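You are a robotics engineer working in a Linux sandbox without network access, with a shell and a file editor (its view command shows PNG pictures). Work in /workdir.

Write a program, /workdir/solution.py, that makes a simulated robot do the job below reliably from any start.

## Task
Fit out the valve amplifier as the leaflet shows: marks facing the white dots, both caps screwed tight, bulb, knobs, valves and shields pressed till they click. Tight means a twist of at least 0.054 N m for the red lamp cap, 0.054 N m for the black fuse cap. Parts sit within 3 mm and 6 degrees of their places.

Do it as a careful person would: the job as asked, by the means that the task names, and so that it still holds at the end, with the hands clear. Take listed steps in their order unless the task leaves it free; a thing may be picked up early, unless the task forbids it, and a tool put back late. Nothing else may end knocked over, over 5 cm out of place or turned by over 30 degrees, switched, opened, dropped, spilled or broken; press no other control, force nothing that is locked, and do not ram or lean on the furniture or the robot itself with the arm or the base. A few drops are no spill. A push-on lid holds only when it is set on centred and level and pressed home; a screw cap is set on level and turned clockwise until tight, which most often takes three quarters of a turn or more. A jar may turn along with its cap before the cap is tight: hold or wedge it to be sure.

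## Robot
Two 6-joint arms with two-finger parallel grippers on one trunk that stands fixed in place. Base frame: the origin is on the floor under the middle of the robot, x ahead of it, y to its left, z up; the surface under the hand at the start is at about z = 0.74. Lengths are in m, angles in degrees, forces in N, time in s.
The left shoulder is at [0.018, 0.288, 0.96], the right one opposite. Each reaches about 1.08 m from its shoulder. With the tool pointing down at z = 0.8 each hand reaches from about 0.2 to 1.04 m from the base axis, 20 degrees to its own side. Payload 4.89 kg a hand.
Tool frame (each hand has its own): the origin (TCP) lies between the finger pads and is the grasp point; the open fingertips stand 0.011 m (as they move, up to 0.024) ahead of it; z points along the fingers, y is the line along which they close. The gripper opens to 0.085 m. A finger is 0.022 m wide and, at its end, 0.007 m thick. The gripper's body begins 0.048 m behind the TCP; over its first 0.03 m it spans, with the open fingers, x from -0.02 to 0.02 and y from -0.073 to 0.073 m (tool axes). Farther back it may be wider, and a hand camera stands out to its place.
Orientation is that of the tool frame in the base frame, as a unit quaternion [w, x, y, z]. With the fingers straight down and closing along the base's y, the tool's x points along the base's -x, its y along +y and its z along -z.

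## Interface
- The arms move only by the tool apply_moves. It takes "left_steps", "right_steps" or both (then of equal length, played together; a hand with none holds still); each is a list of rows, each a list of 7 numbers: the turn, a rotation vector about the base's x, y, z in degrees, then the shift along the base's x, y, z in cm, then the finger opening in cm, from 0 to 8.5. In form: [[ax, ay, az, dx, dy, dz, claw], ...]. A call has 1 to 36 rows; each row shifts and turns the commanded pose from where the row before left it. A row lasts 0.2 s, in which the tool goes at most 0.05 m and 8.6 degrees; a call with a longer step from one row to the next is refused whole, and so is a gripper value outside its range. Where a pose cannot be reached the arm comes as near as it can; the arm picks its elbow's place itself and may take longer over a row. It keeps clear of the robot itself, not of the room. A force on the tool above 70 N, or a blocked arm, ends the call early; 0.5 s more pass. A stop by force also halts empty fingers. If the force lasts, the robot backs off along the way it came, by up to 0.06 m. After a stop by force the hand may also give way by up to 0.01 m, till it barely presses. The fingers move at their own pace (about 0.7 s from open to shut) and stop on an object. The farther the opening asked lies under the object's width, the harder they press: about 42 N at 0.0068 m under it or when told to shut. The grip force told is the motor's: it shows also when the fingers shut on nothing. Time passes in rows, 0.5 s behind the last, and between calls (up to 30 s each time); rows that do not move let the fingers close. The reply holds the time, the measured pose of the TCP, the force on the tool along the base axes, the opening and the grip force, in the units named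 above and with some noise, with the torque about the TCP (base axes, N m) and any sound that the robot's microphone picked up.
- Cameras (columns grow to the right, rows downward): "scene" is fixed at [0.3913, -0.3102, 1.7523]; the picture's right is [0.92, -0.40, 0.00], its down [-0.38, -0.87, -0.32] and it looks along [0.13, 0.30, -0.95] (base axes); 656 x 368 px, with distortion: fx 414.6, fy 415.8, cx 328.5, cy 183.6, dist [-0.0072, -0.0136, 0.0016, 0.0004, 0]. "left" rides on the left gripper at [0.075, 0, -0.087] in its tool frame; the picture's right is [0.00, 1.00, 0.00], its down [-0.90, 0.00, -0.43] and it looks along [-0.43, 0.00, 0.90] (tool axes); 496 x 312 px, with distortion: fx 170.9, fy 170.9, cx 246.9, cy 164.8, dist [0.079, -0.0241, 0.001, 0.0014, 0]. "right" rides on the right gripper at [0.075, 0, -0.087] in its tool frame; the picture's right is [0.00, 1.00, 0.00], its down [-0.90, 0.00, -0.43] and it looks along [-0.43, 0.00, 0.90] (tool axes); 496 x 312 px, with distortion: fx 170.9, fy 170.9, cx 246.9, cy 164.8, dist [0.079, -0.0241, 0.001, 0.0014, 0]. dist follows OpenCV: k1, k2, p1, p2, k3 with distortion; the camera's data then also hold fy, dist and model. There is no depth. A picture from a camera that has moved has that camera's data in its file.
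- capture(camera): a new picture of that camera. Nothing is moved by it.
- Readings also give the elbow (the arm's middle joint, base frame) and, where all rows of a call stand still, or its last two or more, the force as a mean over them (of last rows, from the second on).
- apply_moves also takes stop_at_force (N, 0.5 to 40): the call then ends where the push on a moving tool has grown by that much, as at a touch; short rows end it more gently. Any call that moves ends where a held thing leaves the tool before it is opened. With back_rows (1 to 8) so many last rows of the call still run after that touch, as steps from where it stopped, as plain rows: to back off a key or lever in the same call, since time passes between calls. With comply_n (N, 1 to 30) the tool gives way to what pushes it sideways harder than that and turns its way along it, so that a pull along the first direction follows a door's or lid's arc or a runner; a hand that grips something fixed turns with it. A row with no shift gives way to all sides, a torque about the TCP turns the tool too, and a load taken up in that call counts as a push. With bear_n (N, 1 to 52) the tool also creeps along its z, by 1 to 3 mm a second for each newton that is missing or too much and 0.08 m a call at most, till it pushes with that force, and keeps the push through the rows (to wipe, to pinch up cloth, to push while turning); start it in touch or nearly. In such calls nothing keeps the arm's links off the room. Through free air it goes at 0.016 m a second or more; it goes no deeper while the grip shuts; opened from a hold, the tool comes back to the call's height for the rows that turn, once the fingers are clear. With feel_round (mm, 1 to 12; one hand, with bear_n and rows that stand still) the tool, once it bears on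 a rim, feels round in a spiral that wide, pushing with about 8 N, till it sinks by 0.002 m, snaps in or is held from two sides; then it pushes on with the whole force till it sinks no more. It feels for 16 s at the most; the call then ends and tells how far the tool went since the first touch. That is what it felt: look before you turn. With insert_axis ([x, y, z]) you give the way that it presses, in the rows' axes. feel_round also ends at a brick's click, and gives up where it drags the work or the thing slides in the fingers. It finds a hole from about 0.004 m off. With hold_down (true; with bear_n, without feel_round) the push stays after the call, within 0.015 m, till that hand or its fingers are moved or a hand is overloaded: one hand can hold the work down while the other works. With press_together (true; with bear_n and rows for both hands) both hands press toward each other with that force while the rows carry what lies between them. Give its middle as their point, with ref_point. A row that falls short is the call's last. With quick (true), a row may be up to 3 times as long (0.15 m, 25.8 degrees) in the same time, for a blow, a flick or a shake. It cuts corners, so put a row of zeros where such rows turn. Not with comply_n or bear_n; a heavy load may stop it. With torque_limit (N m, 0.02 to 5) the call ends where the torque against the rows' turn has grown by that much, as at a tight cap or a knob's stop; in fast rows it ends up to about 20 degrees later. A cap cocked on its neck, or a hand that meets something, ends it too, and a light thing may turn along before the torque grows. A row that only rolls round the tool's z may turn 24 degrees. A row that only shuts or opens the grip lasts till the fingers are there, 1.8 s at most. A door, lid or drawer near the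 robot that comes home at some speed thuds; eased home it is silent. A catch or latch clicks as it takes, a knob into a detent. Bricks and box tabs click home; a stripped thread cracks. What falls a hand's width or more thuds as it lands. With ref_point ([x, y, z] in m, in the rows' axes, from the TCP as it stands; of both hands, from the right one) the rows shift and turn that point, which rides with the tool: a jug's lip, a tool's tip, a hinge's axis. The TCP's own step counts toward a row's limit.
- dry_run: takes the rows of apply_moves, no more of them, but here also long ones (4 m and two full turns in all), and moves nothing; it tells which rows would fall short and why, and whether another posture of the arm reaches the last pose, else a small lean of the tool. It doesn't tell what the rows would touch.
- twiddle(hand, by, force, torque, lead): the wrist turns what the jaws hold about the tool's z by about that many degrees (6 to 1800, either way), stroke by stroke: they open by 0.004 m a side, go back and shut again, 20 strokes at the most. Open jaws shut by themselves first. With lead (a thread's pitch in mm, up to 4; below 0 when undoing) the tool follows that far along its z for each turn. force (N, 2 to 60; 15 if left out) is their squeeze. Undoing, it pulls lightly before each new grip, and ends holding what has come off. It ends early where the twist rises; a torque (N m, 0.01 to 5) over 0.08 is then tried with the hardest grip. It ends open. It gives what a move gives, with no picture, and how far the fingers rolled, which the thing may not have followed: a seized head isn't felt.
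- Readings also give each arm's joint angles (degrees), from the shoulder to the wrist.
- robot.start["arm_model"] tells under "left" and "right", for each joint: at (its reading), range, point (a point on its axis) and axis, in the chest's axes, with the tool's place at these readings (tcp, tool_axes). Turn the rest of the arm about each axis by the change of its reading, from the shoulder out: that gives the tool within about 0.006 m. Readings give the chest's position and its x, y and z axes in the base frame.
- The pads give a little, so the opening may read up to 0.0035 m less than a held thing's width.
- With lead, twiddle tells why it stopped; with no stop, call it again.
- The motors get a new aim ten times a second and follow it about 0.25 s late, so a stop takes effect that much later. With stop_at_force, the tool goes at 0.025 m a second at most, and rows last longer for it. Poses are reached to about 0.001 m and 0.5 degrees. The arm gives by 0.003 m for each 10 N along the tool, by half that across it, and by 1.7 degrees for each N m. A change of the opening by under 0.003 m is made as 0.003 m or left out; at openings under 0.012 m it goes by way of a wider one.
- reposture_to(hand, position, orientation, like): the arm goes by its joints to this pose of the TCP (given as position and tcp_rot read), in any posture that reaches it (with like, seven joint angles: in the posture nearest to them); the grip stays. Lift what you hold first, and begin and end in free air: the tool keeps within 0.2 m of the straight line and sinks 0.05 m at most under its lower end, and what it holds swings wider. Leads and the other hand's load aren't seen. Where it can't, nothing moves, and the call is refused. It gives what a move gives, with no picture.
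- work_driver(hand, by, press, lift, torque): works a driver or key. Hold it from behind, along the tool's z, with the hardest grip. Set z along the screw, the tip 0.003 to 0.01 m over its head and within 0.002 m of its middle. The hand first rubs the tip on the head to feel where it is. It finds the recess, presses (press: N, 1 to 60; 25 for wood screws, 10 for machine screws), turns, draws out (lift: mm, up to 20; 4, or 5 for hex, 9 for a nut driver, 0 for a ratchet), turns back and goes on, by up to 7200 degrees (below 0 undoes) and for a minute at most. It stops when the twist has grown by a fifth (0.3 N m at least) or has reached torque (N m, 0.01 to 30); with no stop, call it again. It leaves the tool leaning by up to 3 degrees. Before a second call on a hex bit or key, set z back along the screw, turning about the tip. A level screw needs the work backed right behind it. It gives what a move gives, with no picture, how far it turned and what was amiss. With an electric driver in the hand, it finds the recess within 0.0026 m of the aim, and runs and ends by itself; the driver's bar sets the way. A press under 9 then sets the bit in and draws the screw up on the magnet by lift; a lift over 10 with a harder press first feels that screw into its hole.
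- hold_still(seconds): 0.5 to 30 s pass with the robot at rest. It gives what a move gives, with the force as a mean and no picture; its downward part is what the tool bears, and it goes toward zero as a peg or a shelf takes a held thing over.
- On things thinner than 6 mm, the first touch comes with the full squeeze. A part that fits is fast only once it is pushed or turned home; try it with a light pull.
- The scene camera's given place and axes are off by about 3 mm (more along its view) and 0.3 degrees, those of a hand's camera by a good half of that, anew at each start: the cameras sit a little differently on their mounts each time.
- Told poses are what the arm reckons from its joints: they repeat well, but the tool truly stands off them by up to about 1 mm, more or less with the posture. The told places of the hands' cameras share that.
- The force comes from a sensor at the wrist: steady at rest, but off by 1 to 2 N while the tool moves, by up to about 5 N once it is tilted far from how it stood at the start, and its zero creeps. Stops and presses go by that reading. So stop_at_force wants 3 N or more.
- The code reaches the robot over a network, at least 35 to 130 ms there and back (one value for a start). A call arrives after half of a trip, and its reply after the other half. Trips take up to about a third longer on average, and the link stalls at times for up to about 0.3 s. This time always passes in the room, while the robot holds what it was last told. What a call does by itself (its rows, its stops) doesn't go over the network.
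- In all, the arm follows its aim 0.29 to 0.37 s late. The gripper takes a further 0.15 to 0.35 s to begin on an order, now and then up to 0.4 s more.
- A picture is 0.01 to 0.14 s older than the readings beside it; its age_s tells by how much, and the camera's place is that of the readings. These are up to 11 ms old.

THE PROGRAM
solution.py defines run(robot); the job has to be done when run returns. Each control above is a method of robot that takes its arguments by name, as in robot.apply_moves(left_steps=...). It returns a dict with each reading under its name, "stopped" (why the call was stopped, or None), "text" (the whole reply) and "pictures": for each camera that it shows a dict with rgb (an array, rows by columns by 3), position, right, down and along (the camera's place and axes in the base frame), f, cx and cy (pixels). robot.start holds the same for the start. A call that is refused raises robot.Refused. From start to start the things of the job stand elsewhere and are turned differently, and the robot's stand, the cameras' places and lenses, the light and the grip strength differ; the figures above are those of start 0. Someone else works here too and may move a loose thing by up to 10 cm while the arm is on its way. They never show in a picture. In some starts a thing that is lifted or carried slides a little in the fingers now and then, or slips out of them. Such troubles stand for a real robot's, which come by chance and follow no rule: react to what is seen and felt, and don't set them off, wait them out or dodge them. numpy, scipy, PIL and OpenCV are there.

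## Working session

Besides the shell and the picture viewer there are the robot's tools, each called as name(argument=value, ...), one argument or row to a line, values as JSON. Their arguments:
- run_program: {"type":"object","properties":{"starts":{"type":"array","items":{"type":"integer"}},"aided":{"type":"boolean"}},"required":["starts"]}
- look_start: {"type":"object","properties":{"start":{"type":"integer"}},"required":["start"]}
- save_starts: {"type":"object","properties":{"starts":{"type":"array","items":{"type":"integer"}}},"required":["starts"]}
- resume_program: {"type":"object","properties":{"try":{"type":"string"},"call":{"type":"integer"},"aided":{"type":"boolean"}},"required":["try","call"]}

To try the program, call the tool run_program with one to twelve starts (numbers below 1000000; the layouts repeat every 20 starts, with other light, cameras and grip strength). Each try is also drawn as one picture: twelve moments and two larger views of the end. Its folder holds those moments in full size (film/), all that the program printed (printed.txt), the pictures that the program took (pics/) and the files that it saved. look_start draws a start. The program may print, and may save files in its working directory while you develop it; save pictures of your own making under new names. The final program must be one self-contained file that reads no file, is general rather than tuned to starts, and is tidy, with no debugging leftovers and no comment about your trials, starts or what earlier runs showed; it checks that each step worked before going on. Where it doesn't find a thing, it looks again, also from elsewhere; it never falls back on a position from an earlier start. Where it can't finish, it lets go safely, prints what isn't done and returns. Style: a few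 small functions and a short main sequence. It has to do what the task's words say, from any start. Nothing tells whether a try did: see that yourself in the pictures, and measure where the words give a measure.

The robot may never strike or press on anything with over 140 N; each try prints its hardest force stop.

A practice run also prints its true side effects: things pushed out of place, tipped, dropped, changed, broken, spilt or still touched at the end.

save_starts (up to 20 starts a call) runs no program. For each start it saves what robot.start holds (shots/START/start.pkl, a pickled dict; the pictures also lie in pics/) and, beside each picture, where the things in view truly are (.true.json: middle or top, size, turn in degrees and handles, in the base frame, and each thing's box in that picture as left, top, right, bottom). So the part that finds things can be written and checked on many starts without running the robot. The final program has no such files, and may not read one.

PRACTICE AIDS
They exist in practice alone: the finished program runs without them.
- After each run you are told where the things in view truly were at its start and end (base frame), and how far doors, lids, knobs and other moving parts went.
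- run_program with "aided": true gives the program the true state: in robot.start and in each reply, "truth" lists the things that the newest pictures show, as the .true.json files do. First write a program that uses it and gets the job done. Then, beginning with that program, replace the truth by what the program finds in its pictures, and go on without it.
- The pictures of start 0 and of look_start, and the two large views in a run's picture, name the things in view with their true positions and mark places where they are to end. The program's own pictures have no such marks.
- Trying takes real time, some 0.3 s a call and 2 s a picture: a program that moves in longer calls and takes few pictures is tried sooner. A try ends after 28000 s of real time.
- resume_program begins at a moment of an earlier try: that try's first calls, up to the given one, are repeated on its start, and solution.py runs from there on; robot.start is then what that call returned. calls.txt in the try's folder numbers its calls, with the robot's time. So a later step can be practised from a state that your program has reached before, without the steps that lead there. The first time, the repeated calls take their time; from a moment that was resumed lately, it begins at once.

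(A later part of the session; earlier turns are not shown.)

```bash
cd /workdir && cat src/1_base.py src/2_parts.py
```

```text
"""Fits out the valve amplifier as its leaflet shows.

Lengths are in metres and angles in degrees. Places on the amplifier are given as (u, v): u runs
from its row of sockets to the back, v to the left. A part's own lengths run from its foot, the
end that goes into or onto the amplifier, to its head.
"""
from functools import lru_cache
from itertools import product
from typing import Callable, NamedTuple

import cv2
import numpy as np
from scipy.ndimage import grey_dilation
from scipy.optimize import LinearConstraint, least_squares, milp
from scipy.spatial.transform import Rotation

TABLE = 0.74
DECK = TABLE + 0.0503
UP = np.array([0.0, 0.0, 1.0])
WIDE = 0.085
DOTS = [(-0.0373, 0.126 - 0.042 * i) for i in range(5)] + [(-0.0234, v) for v in (-0.02, -0.071, -0.124)]


class Trouble(Exception):
    """A step did not work."""


# ---------------------------------------------------------------- geometry

def wrap(angle):
    return (angle + 180) % 360 - 180


def level(angle):
    """The level unit vector of a heading."""
    angle = np.radians(angle)
    return np.stack([np.cos(angle), np.sin(angle), np.zeros_like(angle)], -1)


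def heading(vector):
    return np.degrees(np.arctan2(vector[..., 1], vector[..., 0]))


def grid(*axes):
    return np.stack(np.meshgrid(*axes, indexing="ij"), -1)


def disc(radius):
    return cv2.getStructuringElement(cv2.MORPH_ELLIPSE, (2 * round(radius) + 1,) * 2)


def peak(image):
    return np.unravel_index(image.argmax(), image.shape)


class Pose(NamedTuple):
    """Zero yaw has the camera toward the robot. Tilt points the fingers to its side, lean lifts one finger."""
    at: np.ndarray
    yaw: float = 0.0
    tilt: float = 0.0
    lean: float = 0.0

    @property
    def axes(self):
        angles = np.stack([self.yaw, self.lean, self.tilt], -1)
        return Rotation.from_euler("ZXY", angles, degrees=True).as_matrix() * [-1, 1, -1]

    def carrying(self, point):
        """The pose that has a point of the tool where this one has its grasp point."""
        return self._replace(at=self.at - self.axes @ point)

    def raised(self, by):
        return self._replace(at=self.at + by * UP)


def fingertip(opening):
    """How far the fingertips stand ahead of the grasp point."""
    return np.sqrt(0.0575 ** 2 - (opening / 2 - 0.0057) ** 2) - 0.033


@lru_cache(maxsize=64)
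def gripper_boxes(opening):
    """The gripper as boxes of surface points in the tool frame, the fingers' four first."""
    y, z = opening / 2, fingertip(opening)
    pairs = [(0.011, y, y + 0.008, z - 0.014, z), (0.011, y, y + 0.012, z - 0.04, z - 0.014),
             (0.014, y, y + 0.031, z - 0.06, z - 0.04), (0.02, y, max(y + 0.031, 0.06), -0.07, z - 0.06)]
    boxes = [(-x, x, side * a, side * b, c, d) for x, a, b, c, d in pairs for side in (1, -1)]
    boxes += [(-0.02, 0.02, -0.073, 0.073, -0.1, -0.055), (-0.038, 0.038, -0.04, 0.04, -0.15, -0.085),
              (-0.055, -0.03, -0.03, 0.03, -0.126, -0.084), (0.03, 0.098, -0.025, 0.025, -0.13, -0.085)]
    result = []
    for i, box in enumerate(boxes):
        spans = zip(box[::2], box[1::2])
        points = grid(*[np.linspace(a, b, 2 + int(abs(b - a) / (0.005 if i < 6 else 0.01))) for a, b in spans])
        skin = np.ones(points.shape[:3], bool)
        skin[1:-1, 1:-1, 1:-1] = False
        result.append(points[skin])
    return result


# ---------------------------------------------------------------- pictures

def camera_axes(picture):
    return Rotation.from_matrix(np.transpose([picture[name] for name in ("right", "down", "along")]))


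class View:
    """A hand camera's picture. The mount is the camera's offset from the grasp point and its turn, in its told axes."""

    def __init__(self, picture, pose, opening, mount, arm):
        self.picture, self.pose, self.opening, self.arm = picture, pose, opening, arm
        self.rgb = np.asarray(picture["rgb"], np.float32)[..., :3]
        self.free = np.ones(self.rgb.shape[:2], np.float32)
        self.remount(mount)
        self.hide(pose.at + box @ pose.axes.T for box in gripper_boxes(round(opening, 3))[:9])

    def hide(self, solids):
        for points in solids:
            outline = cv2.convexHull(self.project(points).astype(np.int32))
            cv2.fillConvexPoly(self.free, outline, 0)
            cv2.polylines(self.free, [outline], True, 0, 2)

    def remount(self, mount):
        told = camera_axes(self.picture)
        self.at = self.pose.at + told.apply(mount[:3])
        self.axes = (told * Rotation.from_rotvec(mount[3:])).as_matrix()

    def project(self, points):
        lens = self.picture
        local = (points - self.at) @ self.axes
        x, y = np.moveaxis(local[..., :2] / np.maximum(local[..., 2:], 1e-3), -1, 0).clip(-3, 3)
        k1, k2, p1, p2 = lens["dist"][:4]
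        r2 = np.minimum(x * x + y * y, 3.2)
        radial = 1 + k1 * r2 + k2 * r2 * r2
        return np.stack([lens["f"] * (x * radial + 2 * p1 * x * y + p2 * (r2 + 2 * x * x)) + lens["cx"],
                         lens["fy"] * (y * radial + 2 * p2 * x * y + p1 * (r2 + 2 * y * y)) + lens["cy"]], -1)

    def sample(self, points, *images):
        """What each image holds where a 2-D array of points shows."""
        pixels = self.project(points).astype(np.float32)
        return [cv2.remap(image, pixels, None, cv2.INTER_LINEAR) for image in images]


# ---------------------------------------------------------------- arms

class Arm:
    def __init__(self, robot, side):
        self.robot, self.side, self.reply = robot, side, robot.start
        self.sign = 1 if side == "left" else -1
        self.base = np.array([0.06, 0.42 * self.sign, 0.96])
        self.home = Pose(np.array([0.28, 0.82 * self.sign, 1.05]))
        self.opening = WIDE
        picture = robot.start["pictures"][side]
        self.mount = np.append(camera_axes(picture).inv().apply(picture["position"] - self.pose.at), np.zeros(3))
        self.amp = None
        self.held = None
        self.clicked = False

    @property
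    def axes(self):
        return Rotation.from_quat(np.roll(self.reply[self.side + "_tcp_rot"], -1)).as_matrix()

    @property
    def pose(self):
        yaw, lean, tilt = Rotation.from_matrix(self.axes * [-1, 1, -1]).as_euler("ZXY", degrees=True)
        return Pose(np.array(self.reply[self.side + "_position"]), yaw, tilt, lean)

    @property
    def width(self):
        return self.reply[self.side + "_gripper_width"]

    @property
    def tips(self):
        """The height of the fingertips' lowest corner."""
        return self.pose.at[2] + fingertip(self.width) * self.axes[2, 2] - 0.011 * abs(self.axes[2, 0])

    @property
    def holds(self):
        """Whether the part that was taken up is between the fingers."""
        held = self.held
        return bool(held) and held.width - 0.003 < self.width < max(held.width, 2 * held.part.kind.radius) + 0.003

    def bearing(self, pose):
        """The heading of the plane in which the arm's links move."""
        wrist = pose.at - 0.2418 * pose.axes[..., 2] - self.base
        offset = np.arcsin(np.minimum(0.134 / np.hypot(wrist[..., 0], wrist[..., 1]), 1))
        return heading(wrist) + self.sign * np.degrees(offset)

    def links(self, poses):
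        """Points along the middle of forearm and wrist for an array of poses, and which are in reach."""
        axes, bearing = poses.axes, self.bearing(poses)
        ahead, left = level(bearing), level(bearing + 90)
        wrist = poses.at - 0.2418 * axes[..., 2]
        link = np.cross(axes[..., 2], left)
        link /= np.linalg.norm(link, axis=-1, keepdims=True)
        knee = wrist - 0.1 * link
        out, rise = ((knee - self.base) * ahead).sum(-1), knee[:, 2] - self.base[2]
        span = np.hypot(out, rise)
        slope = np.arctan2(rise, out) + np.arccos(np.clip((span ** 2 + 0.027) / (0.85 * span), -1, 1))
        elbow = self.base + 0.425 * (np.cos(slope)[:, None] * ahead + np.sin(slope)[:, None] * UP)
        chain = [elbow, knee + 0.127 * self.sign * left, knee, wrist, wrist + 0.07 * axes[..., 2]]
        points = [a + t * (b - a) for a, b in zip(chain, chain[1:]) for t in np.linspace(0, 1, 6)]
        wound_up = (axes[..., 0] * link).sum(-1) > np.cos(np.radians(9))
        return np.stack(points, 1), (0.25 < span) & (span < 0.79) & (self.sign * wrist[:, 1] > -0.28) & ~wound_up

    def winding(self, pose):
        """A pose's yaw, counted the way round that the wrist can turn to it."""
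        return self.bearing(pose) + wrap(pose.yaw - self.bearing(pose))

    def between(self, start, end, step=0.04):
        """Poses a row apart on the straight way."""
        first, last = self.winding(start), self.winding(end)
        turn = np.hypot(last - first, end.tilt - start.tilt) + abs(end.lean - start.lean)
        count = 1 + int(max(turn / 7.5, np.linalg.norm(end.at - start.at) / step))
        return Pose(*(np.linspace(a, b, count + 1) for a, b in zip(start._replace(yaw=first), end._replace(yaw=last))))

    def call(self, control, **arguments):
        self.reply = {**self.reply, **getattr(self.robot, control)(**arguments)}
        self.clicked = self.clicked or "snap" in self.reply["text"]
        return self.reply

    def rows(self, rows, **options):
        """Plays rows of turn and shift. Tells whether they were stopped."""
        rows = [[*map(float, row[:3]), *(100 * float(x) for x in row[3:]), 100 * float(self.opening)] for row in rows]
        for i in range(0, len(rows), 36):
            if self.call("apply_moves", **{self.side + "_steps": rows[i:i + 36]}, **options)["stopped"]:
                return True
        return False

    def move(self, *poses, step=0.04, **options):
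        rows, start, axes = [], self.pose, self.axes
        for end in poses:
            way = self.between(start, end, step)
            frames = Rotation.from_matrix([axes, *way.axes[1:]])
            turns = (frames[1:] * frames[:-1].inv()).as_rotvec(degrees=True)
            rows += [*np.hstack([turns, np.diff(way.at, axis=0)]), np.zeros(6)]
            start, axes = end, end.axes
        return self.rows(rows[:-1], **options)

    def settle(self, pose):
        """Takes out what the joints fall short by."""
        for _ in range(4):
            miss = pose.at - self.pose.at
            if np.linalg.norm(miss) > 0.005:
                raise Trouble("the arm does not get there")
            if np.linalg.norm(miss) > 0.0005:
                self.rows([[0, 0, 0, *(0.6 * miss)]])

    def turn_to(self, yaw):
        """Turns the upright hand on the spot, as far toward a yaw as the wrist goes."""
        bearing = self.bearing(self.pose)
        angle = bearing + np.clip(wrap(yaw - bearing), -160, 160) - self.winding(self.pose)
        count = 1 + int(abs(angle) / 7.5)
        self.rows([[0, 0, angle / count, 0, 0, 0]] * count)

    def lower(self, depth, force=4):
        """Goes straight down till it touches. Tells whether it did."""
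        return self.rows([[0, 0, 0, 0, 0, -0.001]] * max(1, round(depth / 0.001)), stop_at_force=force)

    def bear(self, force, **options):
        """Presses straight down."""
        self.rows(np.zeros((5, 6)), bear_n=force, insert_axis=[0, 0, -1], **options)

    def grip(self, opening):
        self.opening = float(np.clip(opening, 0, WIDE))
        self.rows(np.zeros((2, 6)))

    def look(self):
        picture = self.call("capture", camera=self.side)["pictures"][self.side]
        return View(picture, self.pose, self.width, self.mount, self)


# ---------------------------------------------------------------- the parts

# Tones against the mat: brightness in the middle and at the edge, redness, blueness, and glints.
BLACK = (-0.52, -1.1, 0.03, -0.01, 0.05)
GLASS = (-0.56, -0.5, 0, -0.02, 0.1)
PINS = (-0.55, -0.1, 0.03, -0.05, 0.2)
GETTER = (-0.05, -0.23, 0.05, -0.01, 0.14)
STEEL = (0.62, -0.25, 0.02, 0, 0.02)
BRICK = (-0.2, -0.62, 0.77, -0.14, 0.04)
RED = (-0.4, -0.6, 1.1, -0.03, 0.05)
CREAM = (0.54, 0.1, 0.06, -0.14, 0.05)
WHITE = (0.55, 0.25, 0.03, -0.06, 0.06)
BRASS = (-0.2, -0.3, 0.15, -0.46, 0.13)
SLIM = (0.1, 0, 0.02, -0.06, 0.25)
TONE_WEIGHTS = np.float32([1, 1.5, 1.5, 2.5])


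class Kind(NamedTuple):
    """A kind of part. Its bands are (end, radius, tone) in mm from the foot.

    At rest on the mat its middle is at a height and its axis has a pitch. The fingers find it so
    wide, and their tips go to the hold, a length from the foot.
    """
    name: str
    height: float
    pitch: float
    width: float
    hold: float
    bands: tuple

    @property
    def length(self):
        return self.bands[-1][0] / 1000

    @property
    def radius(self):
        return max(band[1] for band in self.bands) / 1000


FUSE = Kind("fuse", 0.003, 0, 0.0062, 0.02, ((32, 3, SLIM),))
BULB = Kind("bulb", 0.0051, 3, 0.0105, 0.0105, ((13, 4.5, BRASS), (27, 5.5, WHITE)))
FUSE_CAP = Kind("fuse cap", 0.0094, 0, 0.0197, 0.0115, ((23, 9.5, BLACK),))
LAMP_CAP = Kind("lamp cap", 0.0103, -4, 0.0195, 0.017, ((10, 11, STEEL), (29, 10, RED)))
CREAM_KNOB = Kind("cream knob", 0.009, 90, 0.0183, 0.006, ((18, 12.7, CREAM),))
BLACK_KNOB = Kind("black knob", 0.009, 90, 0.0183, 0.006, ((18, 12.7, BLACK),))
SMALL = Kind("small valve", 0.0104, 0, 0.021, 0.027, ((8.5, 7, PINS), (45.5, 10.4, GLASS), (53, 6.5, GETTER)))
SHIELD = Kind("shield", 0.0145, 0, 0.0283, 0.034, ((59, 14.3, STEEL),))
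RECTIFIER = Kind("rectifier", 0.0164, 0, 0.0324, 0.056,
                 ((12.5, 10, PINS), (39, 16, BRICK), (86, 16.3, GLASS), (93, 9.5, GETTER)))
POWER = Kind("power valve", 0.0156, -2, 0.0283, 0.052,
             ((12, 10, PINS), (38, 16, BLACK), (74, 14.2, GLASS), (81, 9, GETTER)))
KNOBS = (CREAM_KNOB, BLACK_KNOB)


class Part(NamedTuple):
    """The heading is that from foot to head; of a knob, that of its mark."""
    kind: Kind
    middle: np.ndarray
    heading: float
    pitch: float
    fit: float = 1.0

    @property
    def axis(self):
        return np.cos(np.radians(self.pitch)) * level(self.heading) + np.sin(np.radians(self.pitch)) * UP

    @property
    def in_wood(self):
        """Whether it stands in the fuse's block or in the rack."""
        return self.pitch > self.kind.pitch

    def point(self, length):
        return self.middle + np.multiply.outer(length - self.kind.length / 2, self.axis)

    def solids(self):
        """Points round both ends of each band."""
        side = level(self.heading + 90)
        ring = level(np.arange(0, 360, 30))[:, :2] @ [side, np.cross(self.axis, side)]
        starts = [0, *(band[0] for band in self.kind.bands)]
        return [np.concatenate([self.point(length / 1000) + radius / 1000 * ring for length in (start, end)])
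                for start, (end, radius, _) in zip(starts, self.kind.bands)]

    def distance(self, point):
        return np.hypot(*(self.middle - point)[:2])

    def overlaps(self, other, scale=0.72):
        spines = [part.point(np.linspace(part.kind.radius, part.kind.length - part.kind.radius, 12))[:, :2]
                  for part in (self, other)]
        return np.linalg.norm(spines[0][:, None] - spines[1], axis=-1).min() < scale * (self.kind.radius + other.kind.radius)


@lru_cache(maxsize=400)
def pattern(kind, angle, step):
    """A part as it looks from above with its shadow, and the weight of each point."""
    size = int((np.hypot(kind.length / 2, kind.radius) + 0.006) / step)
    offsets = 1000 * step * grid(*[np.arange(-size, size + 1)] * 2)
    along, across = offsets @ level(angle)[:2] + 500 * kind.length, np.abs(offsets @ level(angle + 90)[:2])
    if kind in KNOBS:
        along, across = 500 * kind.length, np.linalg.norm(offsets, axis=-1)
    tone, cover, gloss, gap, start = 0, 0, 0, np.inf, 0
    for end, radius, (middle, edge, *colour) in kind.bands:
        inside = np.minimum(np.minimum(along - start, end - along), radius - across)
        share, outward = (inside / 3 + 0.5).clip(0, 1), np.minimum(across / radius, 1) ** 2
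        tone = tone + share[..., None] * np.stack(np.broadcast_arrays(middle + (edge - middle) * outward, *colour), -1)
        cover, gloss, gap, start = cover + share, gloss + share * (1 - outward), np.minimum(gap, -inside), end
    tone[..., 0] -= (1 - cover) * (0.12 if kind in KNOBS else 0.35) * np.exp(-gap.clip(0) / 5)
    weight = ((7 - gap) / 4).clip(0, 1) * ((1 - 1.5 * gloss).clip(0.05) if kind is BLACK_KNOB else 1)
    return (tone * TONE_WEIGHTS).astype(np.float32), (weight / weight.sum()).astype(np.float32)


def match(tones, kind, angles, step):
    """For each point of a picture from above, how well a part fits there (1 at best), and its best heading."""
    def mean(image, weight):
        return cv2.filter2D(image, -1, weight, borderType=cv2.BORDER_CONSTANT)

    tones, angles, fits = tones * TONE_WEIGHTS, angles[:1] if kind in KNOBS else angles, []
    layers, power = cv2.split(tones), (tones ** 2).sum(-1)
    for angle in angles:
        tone, weight = pattern(kind, angle, step)
        light, own = mean(layers[0], weight), (tone[..., 0] * weight).sum()
        shared = sum(mean(layer, weight * tone[..., i]) for i, layer in enumerate(layers)) - 0.8 * light * own
        total = mean(power, weight) + (tone ** 2 * weight[..., None]).sum() - 0.8 * (light ** 2 + own ** 2)
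        fits.append(2 * shared / total)
    return np.max(fits, 0), angles[np.argmax(fits, 0)]


def assign(candidates, kinds):
    """The candidates that fit best, none on top of another and no more of a kind than is in the list."""
    if not candidates:
        return []
    each = np.eye(len(candidates))
    clashes = [each[i] + each[j] for i, a in enumerate(candidates) for j, b in enumerate(candidates[:i])
               if a.distance(b.middle) < 0.09 and a.overlaps(b)]
    same_kind = [[other.kind is part.kind for other in candidates] for part in candidates]
    limits = [1] * len(clashes) + [kinds.count(part.kind) for part in candidates]
    gains = np.array([np.log(0.4 / (1 - part.fit)) * part.kind.length * part.kind.radius for part in candidates])
    chosen = milp(-1e6 * gains, integrality=1, bounds=(0, 1),
                  constraints=LinearConstraint(np.array(clashes + same_kind, float), ub=limits)).x
    return [part for part, taken in zip(candidates, chosen) if taken > 0.5]


def find_mark(view, knob):
    """The heading of the line on a knob's top, which may run a little beside the middle as that was found."""
    angles, aside, out = np.arange(0, 360, 2.0), np.linspace(-0.003, 0.003, 25), np.linspace(0.001, 0.0085, 12)
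    points = (knob.point(knob.kind.length) + level(angles + 90)[:, None, None] * aside[:, None, None]
              + level(angles)[:, None, None] * out[:, None])
    light, = view.sample(points.reshape(len(angles), -1, 3), np.log(view.rgb.mean(-1) + 12))
    light = light.reshape(points.shape[:3]) * (1 if knob.kind is BLACK_KNOB else -1)
    ridge = (light[:, 7:-7] - np.maximum(light[:, :-14], light[:, 14:])).mean(-1).max(-1)
    return heading((ridge - 0.8 * ridge.max()).clip(0) @ level(angles))


def like_getter(view, valve, end):
    """How much an end of a small valve looks like its smooth purple head rather than its row of pins."""
    points = valve.middle + end * np.linspace(0.018, 0.026, 17)[:, None] * valve.axis
    tone, = view.sample(points + np.linspace(-0.008, 0.008, 33)[:, None, None] * level(valve.heading + 90), np.log(view.rgb + 12))
    light = tone.mean((1, 2))
    return (tone[6:-6] @ [1, -2, 1]).mean() - 0.15 * np.abs(light[4:-4] - (light[:-8] + light[8:]) / 2).mean()
```

```bash
cd /workdir && cat src/3_bench.py src/4_find.py
```

```text
# ---------------------------------------------------------------- maps of the bench

CELL = 0.002
ORIGIN = np.array([0.0, -0.9])
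CELLS = (650, 900)
PLACES = ORIGIN + CELL * grid(*map(np.arange, CELLS))


def cell(points):
    """Row and column of points in a map of the bench."""
    index = np.rint((points[..., :2] - ORIGIN) / CELL).astype(int)
    return index[..., 0].clip(0, CELLS[0] - 1), index[..., 1].clip(0, CELLS[1] - 1)


def window(centre, reach):
    return tuple(map(slice, cell(centre - reach), cell(centre + reach)))


def halved(area):
    """The places of a window at half the cells' size."""
    return grid(*[(start + CELL * (np.arange(2 * span.start, 2 * span.stop) - 0.5) / 2)
                  for start, span in zip(ORIGIN, area)])


def footprint(solids):
    mask = np.zeros(CELLS, np.uint8)
    for points in solids:
        cv2.fillConvexPoly(mask, cv2.convexHull(np.stack(cell(points)[::-1], -1).astype(np.int32)), 1)
    return mask


def at_height(places, z):
    return np.concatenate([places, np.full_like(places[..., :1], z)], -1)


def tones_of(view, table):
    """A picture's brightness, redness and blueness against those of the mat on the table, as logarithms."""
    tone, area = np.log(view.rgb + 12) @ np.float32([[0.33, 1, 0], [0.34, -1, -1], [0.33, 0, 1]]), window(view.at, 0.25)
    below, free = view.sample(at_height(PLACES[area], TABLE), tone, view.free)
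    tone, mat = tone - np.median(below[(free * table[area] > 0.99) & (np.abs(below[..., 1:]).max(-1) < 0.25)], 0), 0
    for spread in (0.3, 0.2, 0.12):
        weight = view.free * np.exp(-0.5 * (((tone - mat) / np.float32([spread, 0.06, 0.06])) ** 2).sum(-1))
        sums = cv2.resize(np.dstack([tone * weight[..., None], weight]), None, fx=0.25, fy=0.25,
                          interpolation=cv2.INTER_AREA)
        sums = cv2.GaussianBlur(sums, (0, 0), 1.2 / (view.at[2] - TABLE))
        mat = cv2.resize(sums[..., :3] / (sums[..., 3:] + 0.005), tone.shape[1::-1])
    return tone - mat


class Plan:
    """The table as seen from above, in tones, pieced together from views."""

    def __init__(self):
        self.tones = np.zeros((*CELLS, 4), np.float32)
        self.weights = np.full(CELLS, 1e-4, np.float32)

    def add(self, views, table):
        """Each view counts most straight below its camera, and there replaces what was seen before."""
        self.weights = np.minimum(self.weights, 0.02)
        for view in views:
            height = view.at[2] - TABLE
            area = window(view.at, 0.9 * height)
            tone, free = view.sample(at_height(halved(area), TABLE + 0.012), tones_of(view, table), view.free)
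            plain = cv2.morphologyEx(tone[..., 0], cv2.MORPH_OPEN, disc(3))
            glints = cv2.GaussianBlur(np.minimum(tone[..., 0] - plain, 0.3), (0, 0), 1.5)
            tone, free = (cv2.resize(image, None, fx=0.5, fy=0.5, interpolation=cv2.INTER_AREA)
                          for image in (np.dstack([plain, tone[..., 1:], glints]), free))
            weight = (free > 0.99) * np.exp(-((PLACES[area] - view.at[:2]) ** 2).sum(-1) / (0.3 * height) ** 2)
            self.weights[area] += weight
            self.tones[area] += (tone - self.tones[area]) * (weight / self.weights[area])[..., None]

    def wipe(self, part):
        self.tones[cv2.dilate(footprint(part.solids()), disc(2)) > 0] = 0

    def wood(self):
        tan = (np.abs(self.tones[..., 1] - 0.21) < 0.1) & (np.abs(self.tones[..., 2] + 0.33) < 0.15)
        return cv2.morphologyEx(tan.astype(np.uint8), cv2.MORPH_OPEN, disc(2))

    def pieces(self, length, width):
        """The middle and heading of the wooden things of a size."""
        for outline in cv2.findContours(self.wood(), cv2.RETR_EXTERNAL, cv2.CHAIN_APPROX_NONE)[0]:
            middle, sides, angle = cv2.minAreaRect(np.ascontiguousarray(outline[..., ::-1]))
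            if np.abs(CELL * np.sort(sides) - [width, length]).max() < 0.18 * length:
                yield ORIGIN + CELL * np.array(middle), angle + 90 * (sides[1] > sides[0])

    def grey(self, darkest):
        light, colour = self.tones[..., 0], np.abs(self.tones[..., 1:3]).max(-1)
        return ((colour < 0.09) & (darkest < light) & (light < 0.2) & (self.weights > 3e-4)).astype(np.uint8)

    def mat(self):
        """The mat, with the gaps closed that things on it make."""
        bare = cv2.morphologyEx(self.grey(-0.2) * (self.tones[..., 3] < 0.03), cv2.MORPH_OPEN, disc(4))
        _, labels, stats, _ = cv2.connectedComponentsWithStats(bare)
        bare = np.isin(labels, 1 + np.flatnonzero(stats[1:, cv2.CC_STAT_AREA] > 0.008 / CELL ** 2))
        return cv2.morphologyEx(bare.astype(np.uint8), cv2.MORPH_CLOSE, np.ones((75, 75), np.uint8))

    def search(self, kinds, centre, reach):
        """What may be parts at rest on the mat, near a point."""
        tones = self.tones * (1 - cv2.dilate(self.wood(), disc(1)))[..., None]
        area = window(centre, reach + 0.05)
        places = PLACES[area]
        wanted = cv2.dilate(self.mat(), disc(8))[area] * (np.linalg.norm(places - centre[:2], axis=-1) < reach)
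        found = []
        for kind in dict.fromkeys(kinds):
            fits, headings = match(tones[area], kind, np.arange(0, 360, 12), CELL)
            fits *= wanted
            for _ in range(kinds.count(kind) + 3):
                best = peak(fits)
                if fits[best] > 0.5:
                    found.append(refine(tones, kind, places[best], headings[best]))
                    fits[np.linalg.norm(places - places[best], axis=-1) < 1.5 * kind.radius] = 0
        return found


def refine(tones, kind, place, angle):
    """A roughly placed part's exact place and heading, tried both ways round."""
    area = window(place, kind.length / 2 + 0.018)
    places, tones = halved(area), cv2.resize(tones[area], None, fx=2, fy=2, interpolation=cv2.INTER_CUBIC)
    fits, headings = match(tones, kind, np.add.outer([0, 180], angle + np.arange(-9, 10, 2)).ravel() % 360, CELL / 2)
    fits *= np.linalg.norm(places - place, axis=-1) < 0.007
    weights = (fits - fits.max() + 0.015).clip(0) * (np.abs(wrap(headings - headings[peak(fits)])) < 90)
    middle = np.tensordot(weights, places) / weights.sum()
    return Part(kind, at_height(middle, TABLE + kind.height), headings[peak(fits)], kind.pitch, fits.max())


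class Obstacles:
    """A height map, grown by the room that the gripper and the arm want round them."""

    def __init__(self, heights, margin):
        self.near = cv2.dilate(heights, disc(margin / CELL))
        ball = 0.065 ** 2 - ((4 * CELL * grid(*[np.arange(-8, 9)] * 2)) ** 2).sum(-1)
        coarse = cv2.dilate(heights, disc(2))[2::4, 2::4]
        coarse = grey_dilation(coarse, footprint=ball > 0, structure=np.sqrt(ball.clip(0)))
        self.far = cv2.resize(coarse, CELLS[::-1])

    def room(self, arm, poses, opening, load=()):
        """For each of an array of poses, how far the tool could sink; NaN where it is out of reach."""
        boxes = [*gripper_boxes(round(opening, 3)), *load]
        margins = np.concatenate([np.full(len(box), 0 if i < 4 else 0.005) for i, box in enumerate(boxes)])
        points = poses.at[:, None] + np.concatenate(boxes) @ poses.axes.transpose(0, 2, 1)
        links, in_reach = arm.links(poses)
        room = np.minimum((points[..., 2] - self.near[cell(points)] - margins).min(1),
                          (links[..., 2] - self.far[cell(links)]).min(1))
        return np.where(in_reach, room, np.nan)

    def free(self, arm, poses, opening):
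        """Those of a list of poses that an arm can take."""
        room = self.room(arm, Pose(*map(np.array, zip(*poses))), opening)
        return [pose for pose, free in zip(poses, room >= 0) if free]


# ---------------------------------------------------------------- the bench

class Frame(NamedTuple):
    """The place of the amplifier, or of the middle of the leaflet's foot."""
    x: float
    y: float
    yaw: float

    def point(self, u, v, z=DECK):
        u, v, z = (np.asarray(value)[..., None] for value in (u, v, z))
        return [self.x, self.y, 0] + u * level(self.yaw) + v * level(self.yaw + 90) + z * UP

    def box(self, *spans):
        return self.point(*grid(*[np.linspace(*span, 5) for span in spans]).reshape(-1, 3).T)

    def map(self):
        """u and v of each cell of the bench."""
        return [(PLACES - self[:2]) @ level(self.yaw + turn)[:2] for turn in (0, 90)]


class Bench:
    """What is known of the things on the table, and the arms' ways among them."""

    def __init__(self, robot):
        self.arms = [Arm(robot, "left"), Arm(robot, "right")]
        self.amp = self.leaflet = None
        self.plan = Plan()
        self.clutter = np.full(CELLS, TABLE + 0.12, np.float32)
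        self.table = None
        self.candidates, self.parts, self.missed, self.loaded = [], [], [], []
        self.worker = self.arms[1]
        self.watched = self.laid = None

    def solids(self, without=None):
        """The amplifier and what stands on it, but for one seat."""
        amp = self.amp
        solids = [amp.box((-0.087, 0.095), (-0.151, 0.151), (TABLE, DECK)),
                  amp.box((0.037, 0.088), (-0.128, -0.046), (DECK, DECK + 0.064)),
                  amp.box((0.04, 0.088), (-0.016, 0.109), (DECK, DECK + 0.053))]
        for seat in SEATS:
            top = seat.inside + seat.kind.length if seat in self.loaded else min(seat.clear, DECK + 0.019)
            if not (without and (seat.u, seat.v) == (without.u, without.v)):
                ring = seat.kind.width / 2 * level(np.arange(0, 360, 30))
                solids.append(np.concatenate([amp.point(seat.u, seat.v, z) + ring for z in (DECK, top)]))
        return solids

    def heights(self, part=None, seat=None):
        """The height of everything, but for a part and a seat."""
        heights = self.clutter.copy()
        heights[:round(0.22 / CELL)] = 0.82
        others = self.parts + [other for other in self.candidates if other.in_wood]
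        loose = [solid for other in others if other is not part for solid in other.solids()]
        for solid in loose + (self.solids(seat) if self.amp else []):
            np.maximum(heights, footprint([solid]) * np.float32(solid[:, 2].max()), out=heights)
        return heights

    def wanted(self):
        return [seat.kind for seat in SEATS if seat not in self.loaded]

    def misses(self, part):
        """How often the fingers have failed to find such a part there."""
        return sum(other.kind is part.kind and other.distance(part.middle) < 0.008 for other in self.missed)

    def take_in(self, views, centre, reach):
        """Brings the list of loose parts and the clutter up to date round a point."""
        leaflet = self.leaflet.box((0, 0.15), (-0.21, 0.21), (TABLE, TABLE))
        leaflet = np.concatenate([leaflet, leaflet + 1.9 * np.outer((leaflet - leaflet[0]) @ level(self.leaflet.yaw), UP)])
        for view in views:
            view.hide([leaflet, *self.solids()])
        self.plan.add(views, footprint([self.amp.box((-0.22, 0.2), (-0.32, 0.4), (0, 0))]))
        kept = [part for part in self.candidates if part.distance(centre) > reach - 0.005 or part.in_wood]
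        kinds = [kind for kind in self.wanted() if kind is not FUSE or not any(p.kind is FUSE and p.in_wood for p in kept)]
        self.candidates = kept + [part._replace(fit=part.fit * 0.87 ** self.misses(part))
                                  for part in self.plan.search(kinds, centre, reach)]
        self.parts = assign(self.candidates, self.wanted())
        self.map_clutter()

    def map_clutter(self):
        """What is neither mat nor part is taken as a finger high. Behind stand the sloping leaflets and the wall."""
        mat, (u, v), (behind, along) = self.plan.mat(), self.amp.map(), self.leaflet.map()
        self.table = footprint([PLACES[mat > 0]])
        resting = footprint(solid for part in self.parts if not part.in_wood for solid in part.solids())
        known = self.plan.grey(-2) * cv2.dilate(mat, disc(8)) | cv2.dilate(resting, disc(1))
        beyond = CELL * cv2.distanceTransform(1 - self.table, cv2.DIST_L2, 3) * (u > -0.2)
        rise = np.maximum(0.021 * self.table, (beyond - 0.04).clip(0, 0.08))
        rise *= cv2.morphologyEx(1 - known, cv2.MORPH_OPEN, disc(3))
        leaflets = np.maximum((behind + 0.004) * (np.abs(along) < 0.218), (u - 0.19) * ((v > 0.39) | (v < -0.55)))
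        self.clutter = (TABLE + np.maximum.reduce([rise, 2 * leaflets, u > 0.39])).astype(np.float32)

    def watcher(self, part):
        """The arm for which a part has just been looked at, if it has."""
        return self.watched[0] if self.watched and part.distance(self.watched[1]) < 0.012 else None

    def remove(self, part):
        self.plan.wipe(part)
        self.candidates = [other for other in self.candidates if not other.overlaps(part)]
        self.parts = [other for other in self.parts if not other.overlaps(part)]
        self.watched = None

    def travel(self, arm, goal):
        """Up, across as low as is safe, and down to a pose, with the other arm out of the way."""
        for other in self.arms:
            if other is not arm and goal is not arm.home and np.linalg.norm(other.pose.at - other.home.at) > 0.02:
                self.travel(other, other.home)
        obstacles, start = Obstacles(self.heights(), 0.01), arm.pose
        load = [arm.held.in_tool(np.concatenate(arm.held.part.solids()))] if arm.held else []
        hub = np.array([0.48, 0.15 * arm.sign, DECK + 0.1])
        for via in ([], [start._replace(at=goal.at)], [goal._replace(at=start.at)],
                    [start._replace(at=hub), goal._replace(at=hub)],
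                    [Pose(start.at, start.yaw), Pose(hub, start.yaw), Pose(hub, goal.yaw), Pose(goal.at, goal.yaw)]):
            corners = [start, *via, goal]
            way = Pose(*map(np.concatenate, zip(*(arm.between(a, b, 0.01) for a, b in zip(corners, corners[1:])))))
            top = np.nanmax(way.at[:, 2] - obstacles.room(arm, way, arm.opening, load)) + 0.01
            if arm.links(way)[1][3:].all() and top < DECK + 0.3:
                break
        if arm.move(*(pose.raised(max(0, min(top, DECK + 0.3) - pose.at[2])) for pose in corners), goal):
            raise Trouble("the arm was stopped on its way")

    def look_from(self, eyes, yaws, arms=None):
        """A picture with the camera at the first of some points that an arm can bring it to."""
        obstacles = Obstacles(self.heights(), 0.012)
        for eye in np.atleast_2d(eyes):
            poses = [Pose(eye, yaw).carrying([0.075, 0, -0.087]) for yaw in yaws]
            for arm in arms or sorted(self.arms, key=lambda arm: np.linalg.norm(arm.base - eye)):
                for pose in obstacles.free(arm, poses, arm.opening):
                    self.travel(arm, pose)
                    return arm.look()
        return None

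    def look_down(self, place, arm=None):
        """A picture from close above a place, or failing that from nearer the amplifier."""
        inward = level(heading(self.amp.point(-0.1, 0) - place))
        eyes = [at_height(place[:2], TABLE + height) + aside * inward
                for aside in (0, 0.04, 0.08) for height in (0.17, 0.21, 0.25)]
        yaws = [0, 45, -45, 90, -90, 135, -135, 180]
        view = (arm and self.look_from(eyes[:3], yaws, [arm])) or self.look_from(eyes, yaws)
        if not view:
            raise Trouble("a place cannot be looked at")
        return view


# ---------------------------------------------------------------- finding the amplifier

def find_panel(view):
    """The amplifier's rough place by its red panel, and how well that matches."""
    best = (-1, None)
    pattern = np.pad(np.ones((19, 100), np.float32) / 1900, 7, constant_values=-1 / 1862)
    for yaw in range(-40, 41, 2):
        frame = Frame(0.6, 0, yaw)
        u, v = np.arange(-0.3, 0.3, 0.003), np.arange(-0.5, 0.5, 0.003)
        rgb, = view.sample(frame.point(u[:, None], v), view.rgb)
        redness = np.clip(rgb @ np.float32([1, -2, 1]) / (rgb.sum(-1) + 30) / 0.15, 0, 1)
        _, score, _, (column, row) = cv2.minMaxLoc(cv2.matchTemplate(redness, pattern, cv2.TM_CCORR))
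        if score > best[0]:
            best = (score, Frame(*frame.point(u[row + 16] + 0.0573, v[column + 56] + 0.0015)[:2], yaw))
    return best


def find_dots(view, amp, reach):
    """The white dots near where they are expected, as (number, pixel)."""
    step, near = 0.0004, 12
    offsets = np.arange(-round(reach / step) - 20, round(reach / step) + 21) * step
    patches, answers = [amp.point(u + offsets[:, None], v + offsets) for u, v in DOTS], []
    for patch in patches:
        rgb, free = view.sample(patch, view.rgb, view.free)
        white = cv2.GaussianBlur(rgb.min(-1), (0, 0), 2.5)
        spot = white - np.max([np.roll(white, way, (0, 1)) + np.roll(white, np.negative(way), (0, 1))
                               for way in ((0, 10), (7, 7), (10, 0), (7, -7))], 0) / 2
        answers.append(np.where(cv2.erode(free, np.ones((25, 25))) > 0.99, spot, 0))
    together = sum(answer.clip(0, 30) for answer in answers)[20:-20, 20:-20]
    row, column = np.add(peak(cv2.GaussianBlur(together, (0, 0), 2)), 20)
    close = np.s_[row - near:row + near + 1, column - near:column + near + 1]
    found = []
    for number, (patch, answer) in enumerate(zip(patches, answers)):
        weight = (answer[close] - 0.6 * answer[close].max()).clip(0)
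        if answer[close].max() > 8 and weight[1:-1, 1:-1].sum() > 0.97 * weight.sum():
            found.append((number, view.project(np.tensordot(weight, patch[close]) / weight.sum())))
    return found


def fit_dots(views, amp, reach, mount=()):
    """The amplifier's place from the dots in some views; given a mount, that is fitted too."""
    dots = [find_dots(view, amp, reach) for view in views]
    if sum(map(len, dots)) < 5 * len(views):
        raise Trouble("the white dots are not seen")

    def errors(x):
        places = Frame(*x[:3]).point(*np.transpose(DOTS))
        for view in views if len(mount) else []:
            view.remount(x[3:])
        gaps = [view.project(places[number]) - pixel for view, found in zip(views, dots) for number, pixel in found]
        return np.concatenate([*gaps, 50 * (x[3:] - mount)])

    x = least_squares(errors, [*amp, *mount], loss="cauchy", f_scale=0.3, x_scale="jac").x
    return Frame(*x[:3]), x[3:]


def find_amplifier(bench):
    for x, y in ((0.5, 0.03), (0.5, 0.25), (0.5, -0.25), (0.62, 0.1), (0.62, -0.1)):
        view = bench.look_from(np.array([x, y, TABLE + 0.42]), [0])
        score, amp = find_panel(view) if view else (0, None)
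        if score > 0.2:
            bench.amp = amp
            return
    raise Trouble("the amplifier is not found")


def calibrate(bench, arm):
    """Finds how an arm's camera sits on it, and where that arm has the amplifier."""
    amp = bench.amp
    spots = [(-0.08, 0, 0.22, 0), (-0.06, 0.07, 0.2, 0), (-0.06, -0.07, 0.2, 0),
             (-0.03, -0.09, 0.21, 85), (-0.03, 0.09, 0.21, -85)]
    views = [bench.look_from(amp.point(u, v, DECK + z), [amp.yaw + yaw], arms=[arm]) for u, v, z, yaw in spots]
    views = [view for view in views if view]
    amp, _ = fit_dots(views[:1], amp, 0.06)
    for _ in range(3):
        amp, arm.mount = fit_dots(views, amp, 0.006, arm.mount)
    bench.amp = arm.amp = amp


def amplifier_stays(bench):
    """Whether the white dots still show where the amplifier was found."""
    amp = bench.worker.amp
    view = bench.look_from(amp.point(-0.03, 0, DECK + 0.225), amp.yaw + np.array([0, 45, -45]), [bench.worker])
    dots = find_dots(view, amp, 0.006) if view else []
    gaps = [np.linalg.norm(view.project(amp.point(*DOTS[number])) - pixel) for number, pixel in dots]
    return len(gaps) >= 4 and np.percentile(gaps, 70) < 1


def find_leaflet(views, amp):
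    """The leaflet's foot is the long edge from mat to white behind the amplifier."""
    u, v, found = np.arange(0.13, 0.27, 0.002), np.arange(-0.4, 0.4, 0.004), []
    for frame in (amp._replace(yaw=amp.yaw + turn) for turn in range(-8, 9)):
        points = frame.point(u[:, None], v, TABLE)
        light, free = np.stack([view.sample(points, np.log(view.rgb[..., 1] + 12), view.free) for view in views], 1)
        weight = free[:, 4:] * free[:, :-4] * (np.linalg.norm(points[2:-2] - [[[view.at]] for view in views], axis=-1) ** -4)
        edge = ((light[:, 4:] - light[:, :-4]).clip(-0.3, 0.3) * weight).sum(0) / (weight.sum(0) + 1)
        edge = cv2.blur(edge, (105, 3))
        row, column = peak(edge)
        found.append((edge.max(), Frame(*points[row + 2, column, :2], frame.yaw)))
    return max(found)[1]


# ---------------------------------------------------------------- finding the parts

def standing(kind, place, fit):
    foot = TABLE + (0.005 if kind is FUSE else 0.012)
    return Part(kind, at_height(place, foot + kind.length / 2), 0, 90, fit)


def holes(bench):
    """The fuse and the valves as they would stand in each hole of their block and rack."""
    found = [standing(FUSE, middle + way * level(angle)[:2], 0.65)
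             for middle, angle in bench.plan.pieces(0.08, 0.03) for way in (0.02, -0.02)]
    for middle, angle in bench.plan.pieces(0.18, 0.1):
        inward = level(angle + 90)[:2] * np.sign(level(angle + 90)[:2] @ (bench.amp[:2] - middle))
        found += [standing(kind, middle + side * inward + way * level(angle)[:2], 0.65) for way in (-0.06, 0, 0.06)
                  for kind, side in ((SMALL, -0.025), (POWER, 0.025), (RECTIFIER, 0.025))]
    return found


def find_top(view, table, part):
    """A standing part where its top shows as a disc of metal with wood round it, in a list; else an empty list."""
    places, radius = halved(window(part.middle, 0.035)), part.kind.radius
    tone, = view.sample(at_height(places, part.point(part.kind.length - radius / 2)[2]), tones_of(view, table))
    metal = ((tone[..., 2] + 0.28) / 0.17).clip(0, 1) * ((tone[..., 0] + 0.35) / 0.3).clip(0, 1)
    inner, outer = (disc(size).astype(np.float32) for size in (900 * radius, 1000 * radius + 4))
    top, both = cv2.filter2D(metal, -1, inner), cv2.filter2D(metal, -1, outer)
    fits = top / inner.sum() - (both - top) / (outer.sum() - inner.sum())
    fits *= np.linalg.norm(places - part.middle[:2], axis=-1) < 0.01
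    weights = (fits - 0.85 * fits.max()).clip(0)
    return [standing(part.kind, np.tensordot(weights, places) / weights.sum(), 0.95)] if fits.max() > 0.4 else []


def oriented(bench, view, part):
    """A part with the heading that its outline does not tell."""
    laid, backward = bench.laid, False
    if part.kind in KNOBS:
        return part._replace(heading=find_mark(view, part))
    if part.kind is SMALL and part.pitch == 0:
        backward = like_getter(view, part, -1) > like_getter(view, part, 1)
    if laid and part.kind is laid.kind and part.kind in (SHIELD, FUSE_CAP) and part.distance(laid.middle) < 0.05:
        backward = abs(wrap(part.heading - laid.heading)) > 90
    return part._replace(heading=wrap(part.heading + 180 * backward))


def inspect(bench, part, arm=None, reach=0.07):
    """Looks at a part from close above, and puts right what is known of it and its neighbours."""
    view = bench.look_down(part.middle, arm)
    if part.in_wood:
        bench.candidates = [other for other in bench.candidates if other is not part] + find_top(view, bench.table, part)
    bench.take_in([view], part.middle, reach)
    bench.watched = arm or view.arm, part.middle
    bench.parts = [oriented(bench, view, other) if bench.watcher(other) else other for other in bench.parts]


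def survey(bench, shift=0.0):
    """Looks over the whole table, and closely at what is doubtful."""
    amp, views = bench.amp, []
    for v in np.arange(0.3 + shift, -0.31 - shift, -0.2):
        for u, yaws in ((-0.19, [0]), (-0.03, [0]), (0.14, [0, *(-np.copysign([60, 100, 140], v))])):
            views.append(bench.look_from(amp.point(u + shift / 2, v, TABLE + 0.26), amp.yaw + np.array(yaws)))
    views, seen = [view for view in views if view], []
    bench.candidates, bench.leaflet = [], find_leaflet(views, amp)
    bench.take_in(views, amp.point(0, 0), 0.5)
    bench.candidates += holes(bench)
    bench.parts = assign(bench.candidates, bench.wanted())
    for _ in range(14):
        for part in bench.parts:
            if part.fit < 0.7 and (part.in_wood or all(part.distance(place) > 0.01 for place in seen)):
                seen.append(part.middle)
                inspect(bench, part)
                break
    bench.candidates = [part for part in bench.candidates if not part.in_wood or part.fit > 0.7]
    bench.parts = assign(bench.candidates, bench.wanted())


def get_ready(bench):
    find_amplifier(bench)
    for arm in bench.arms:
        calibrate(bench, arm)
    survey(bench)
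```

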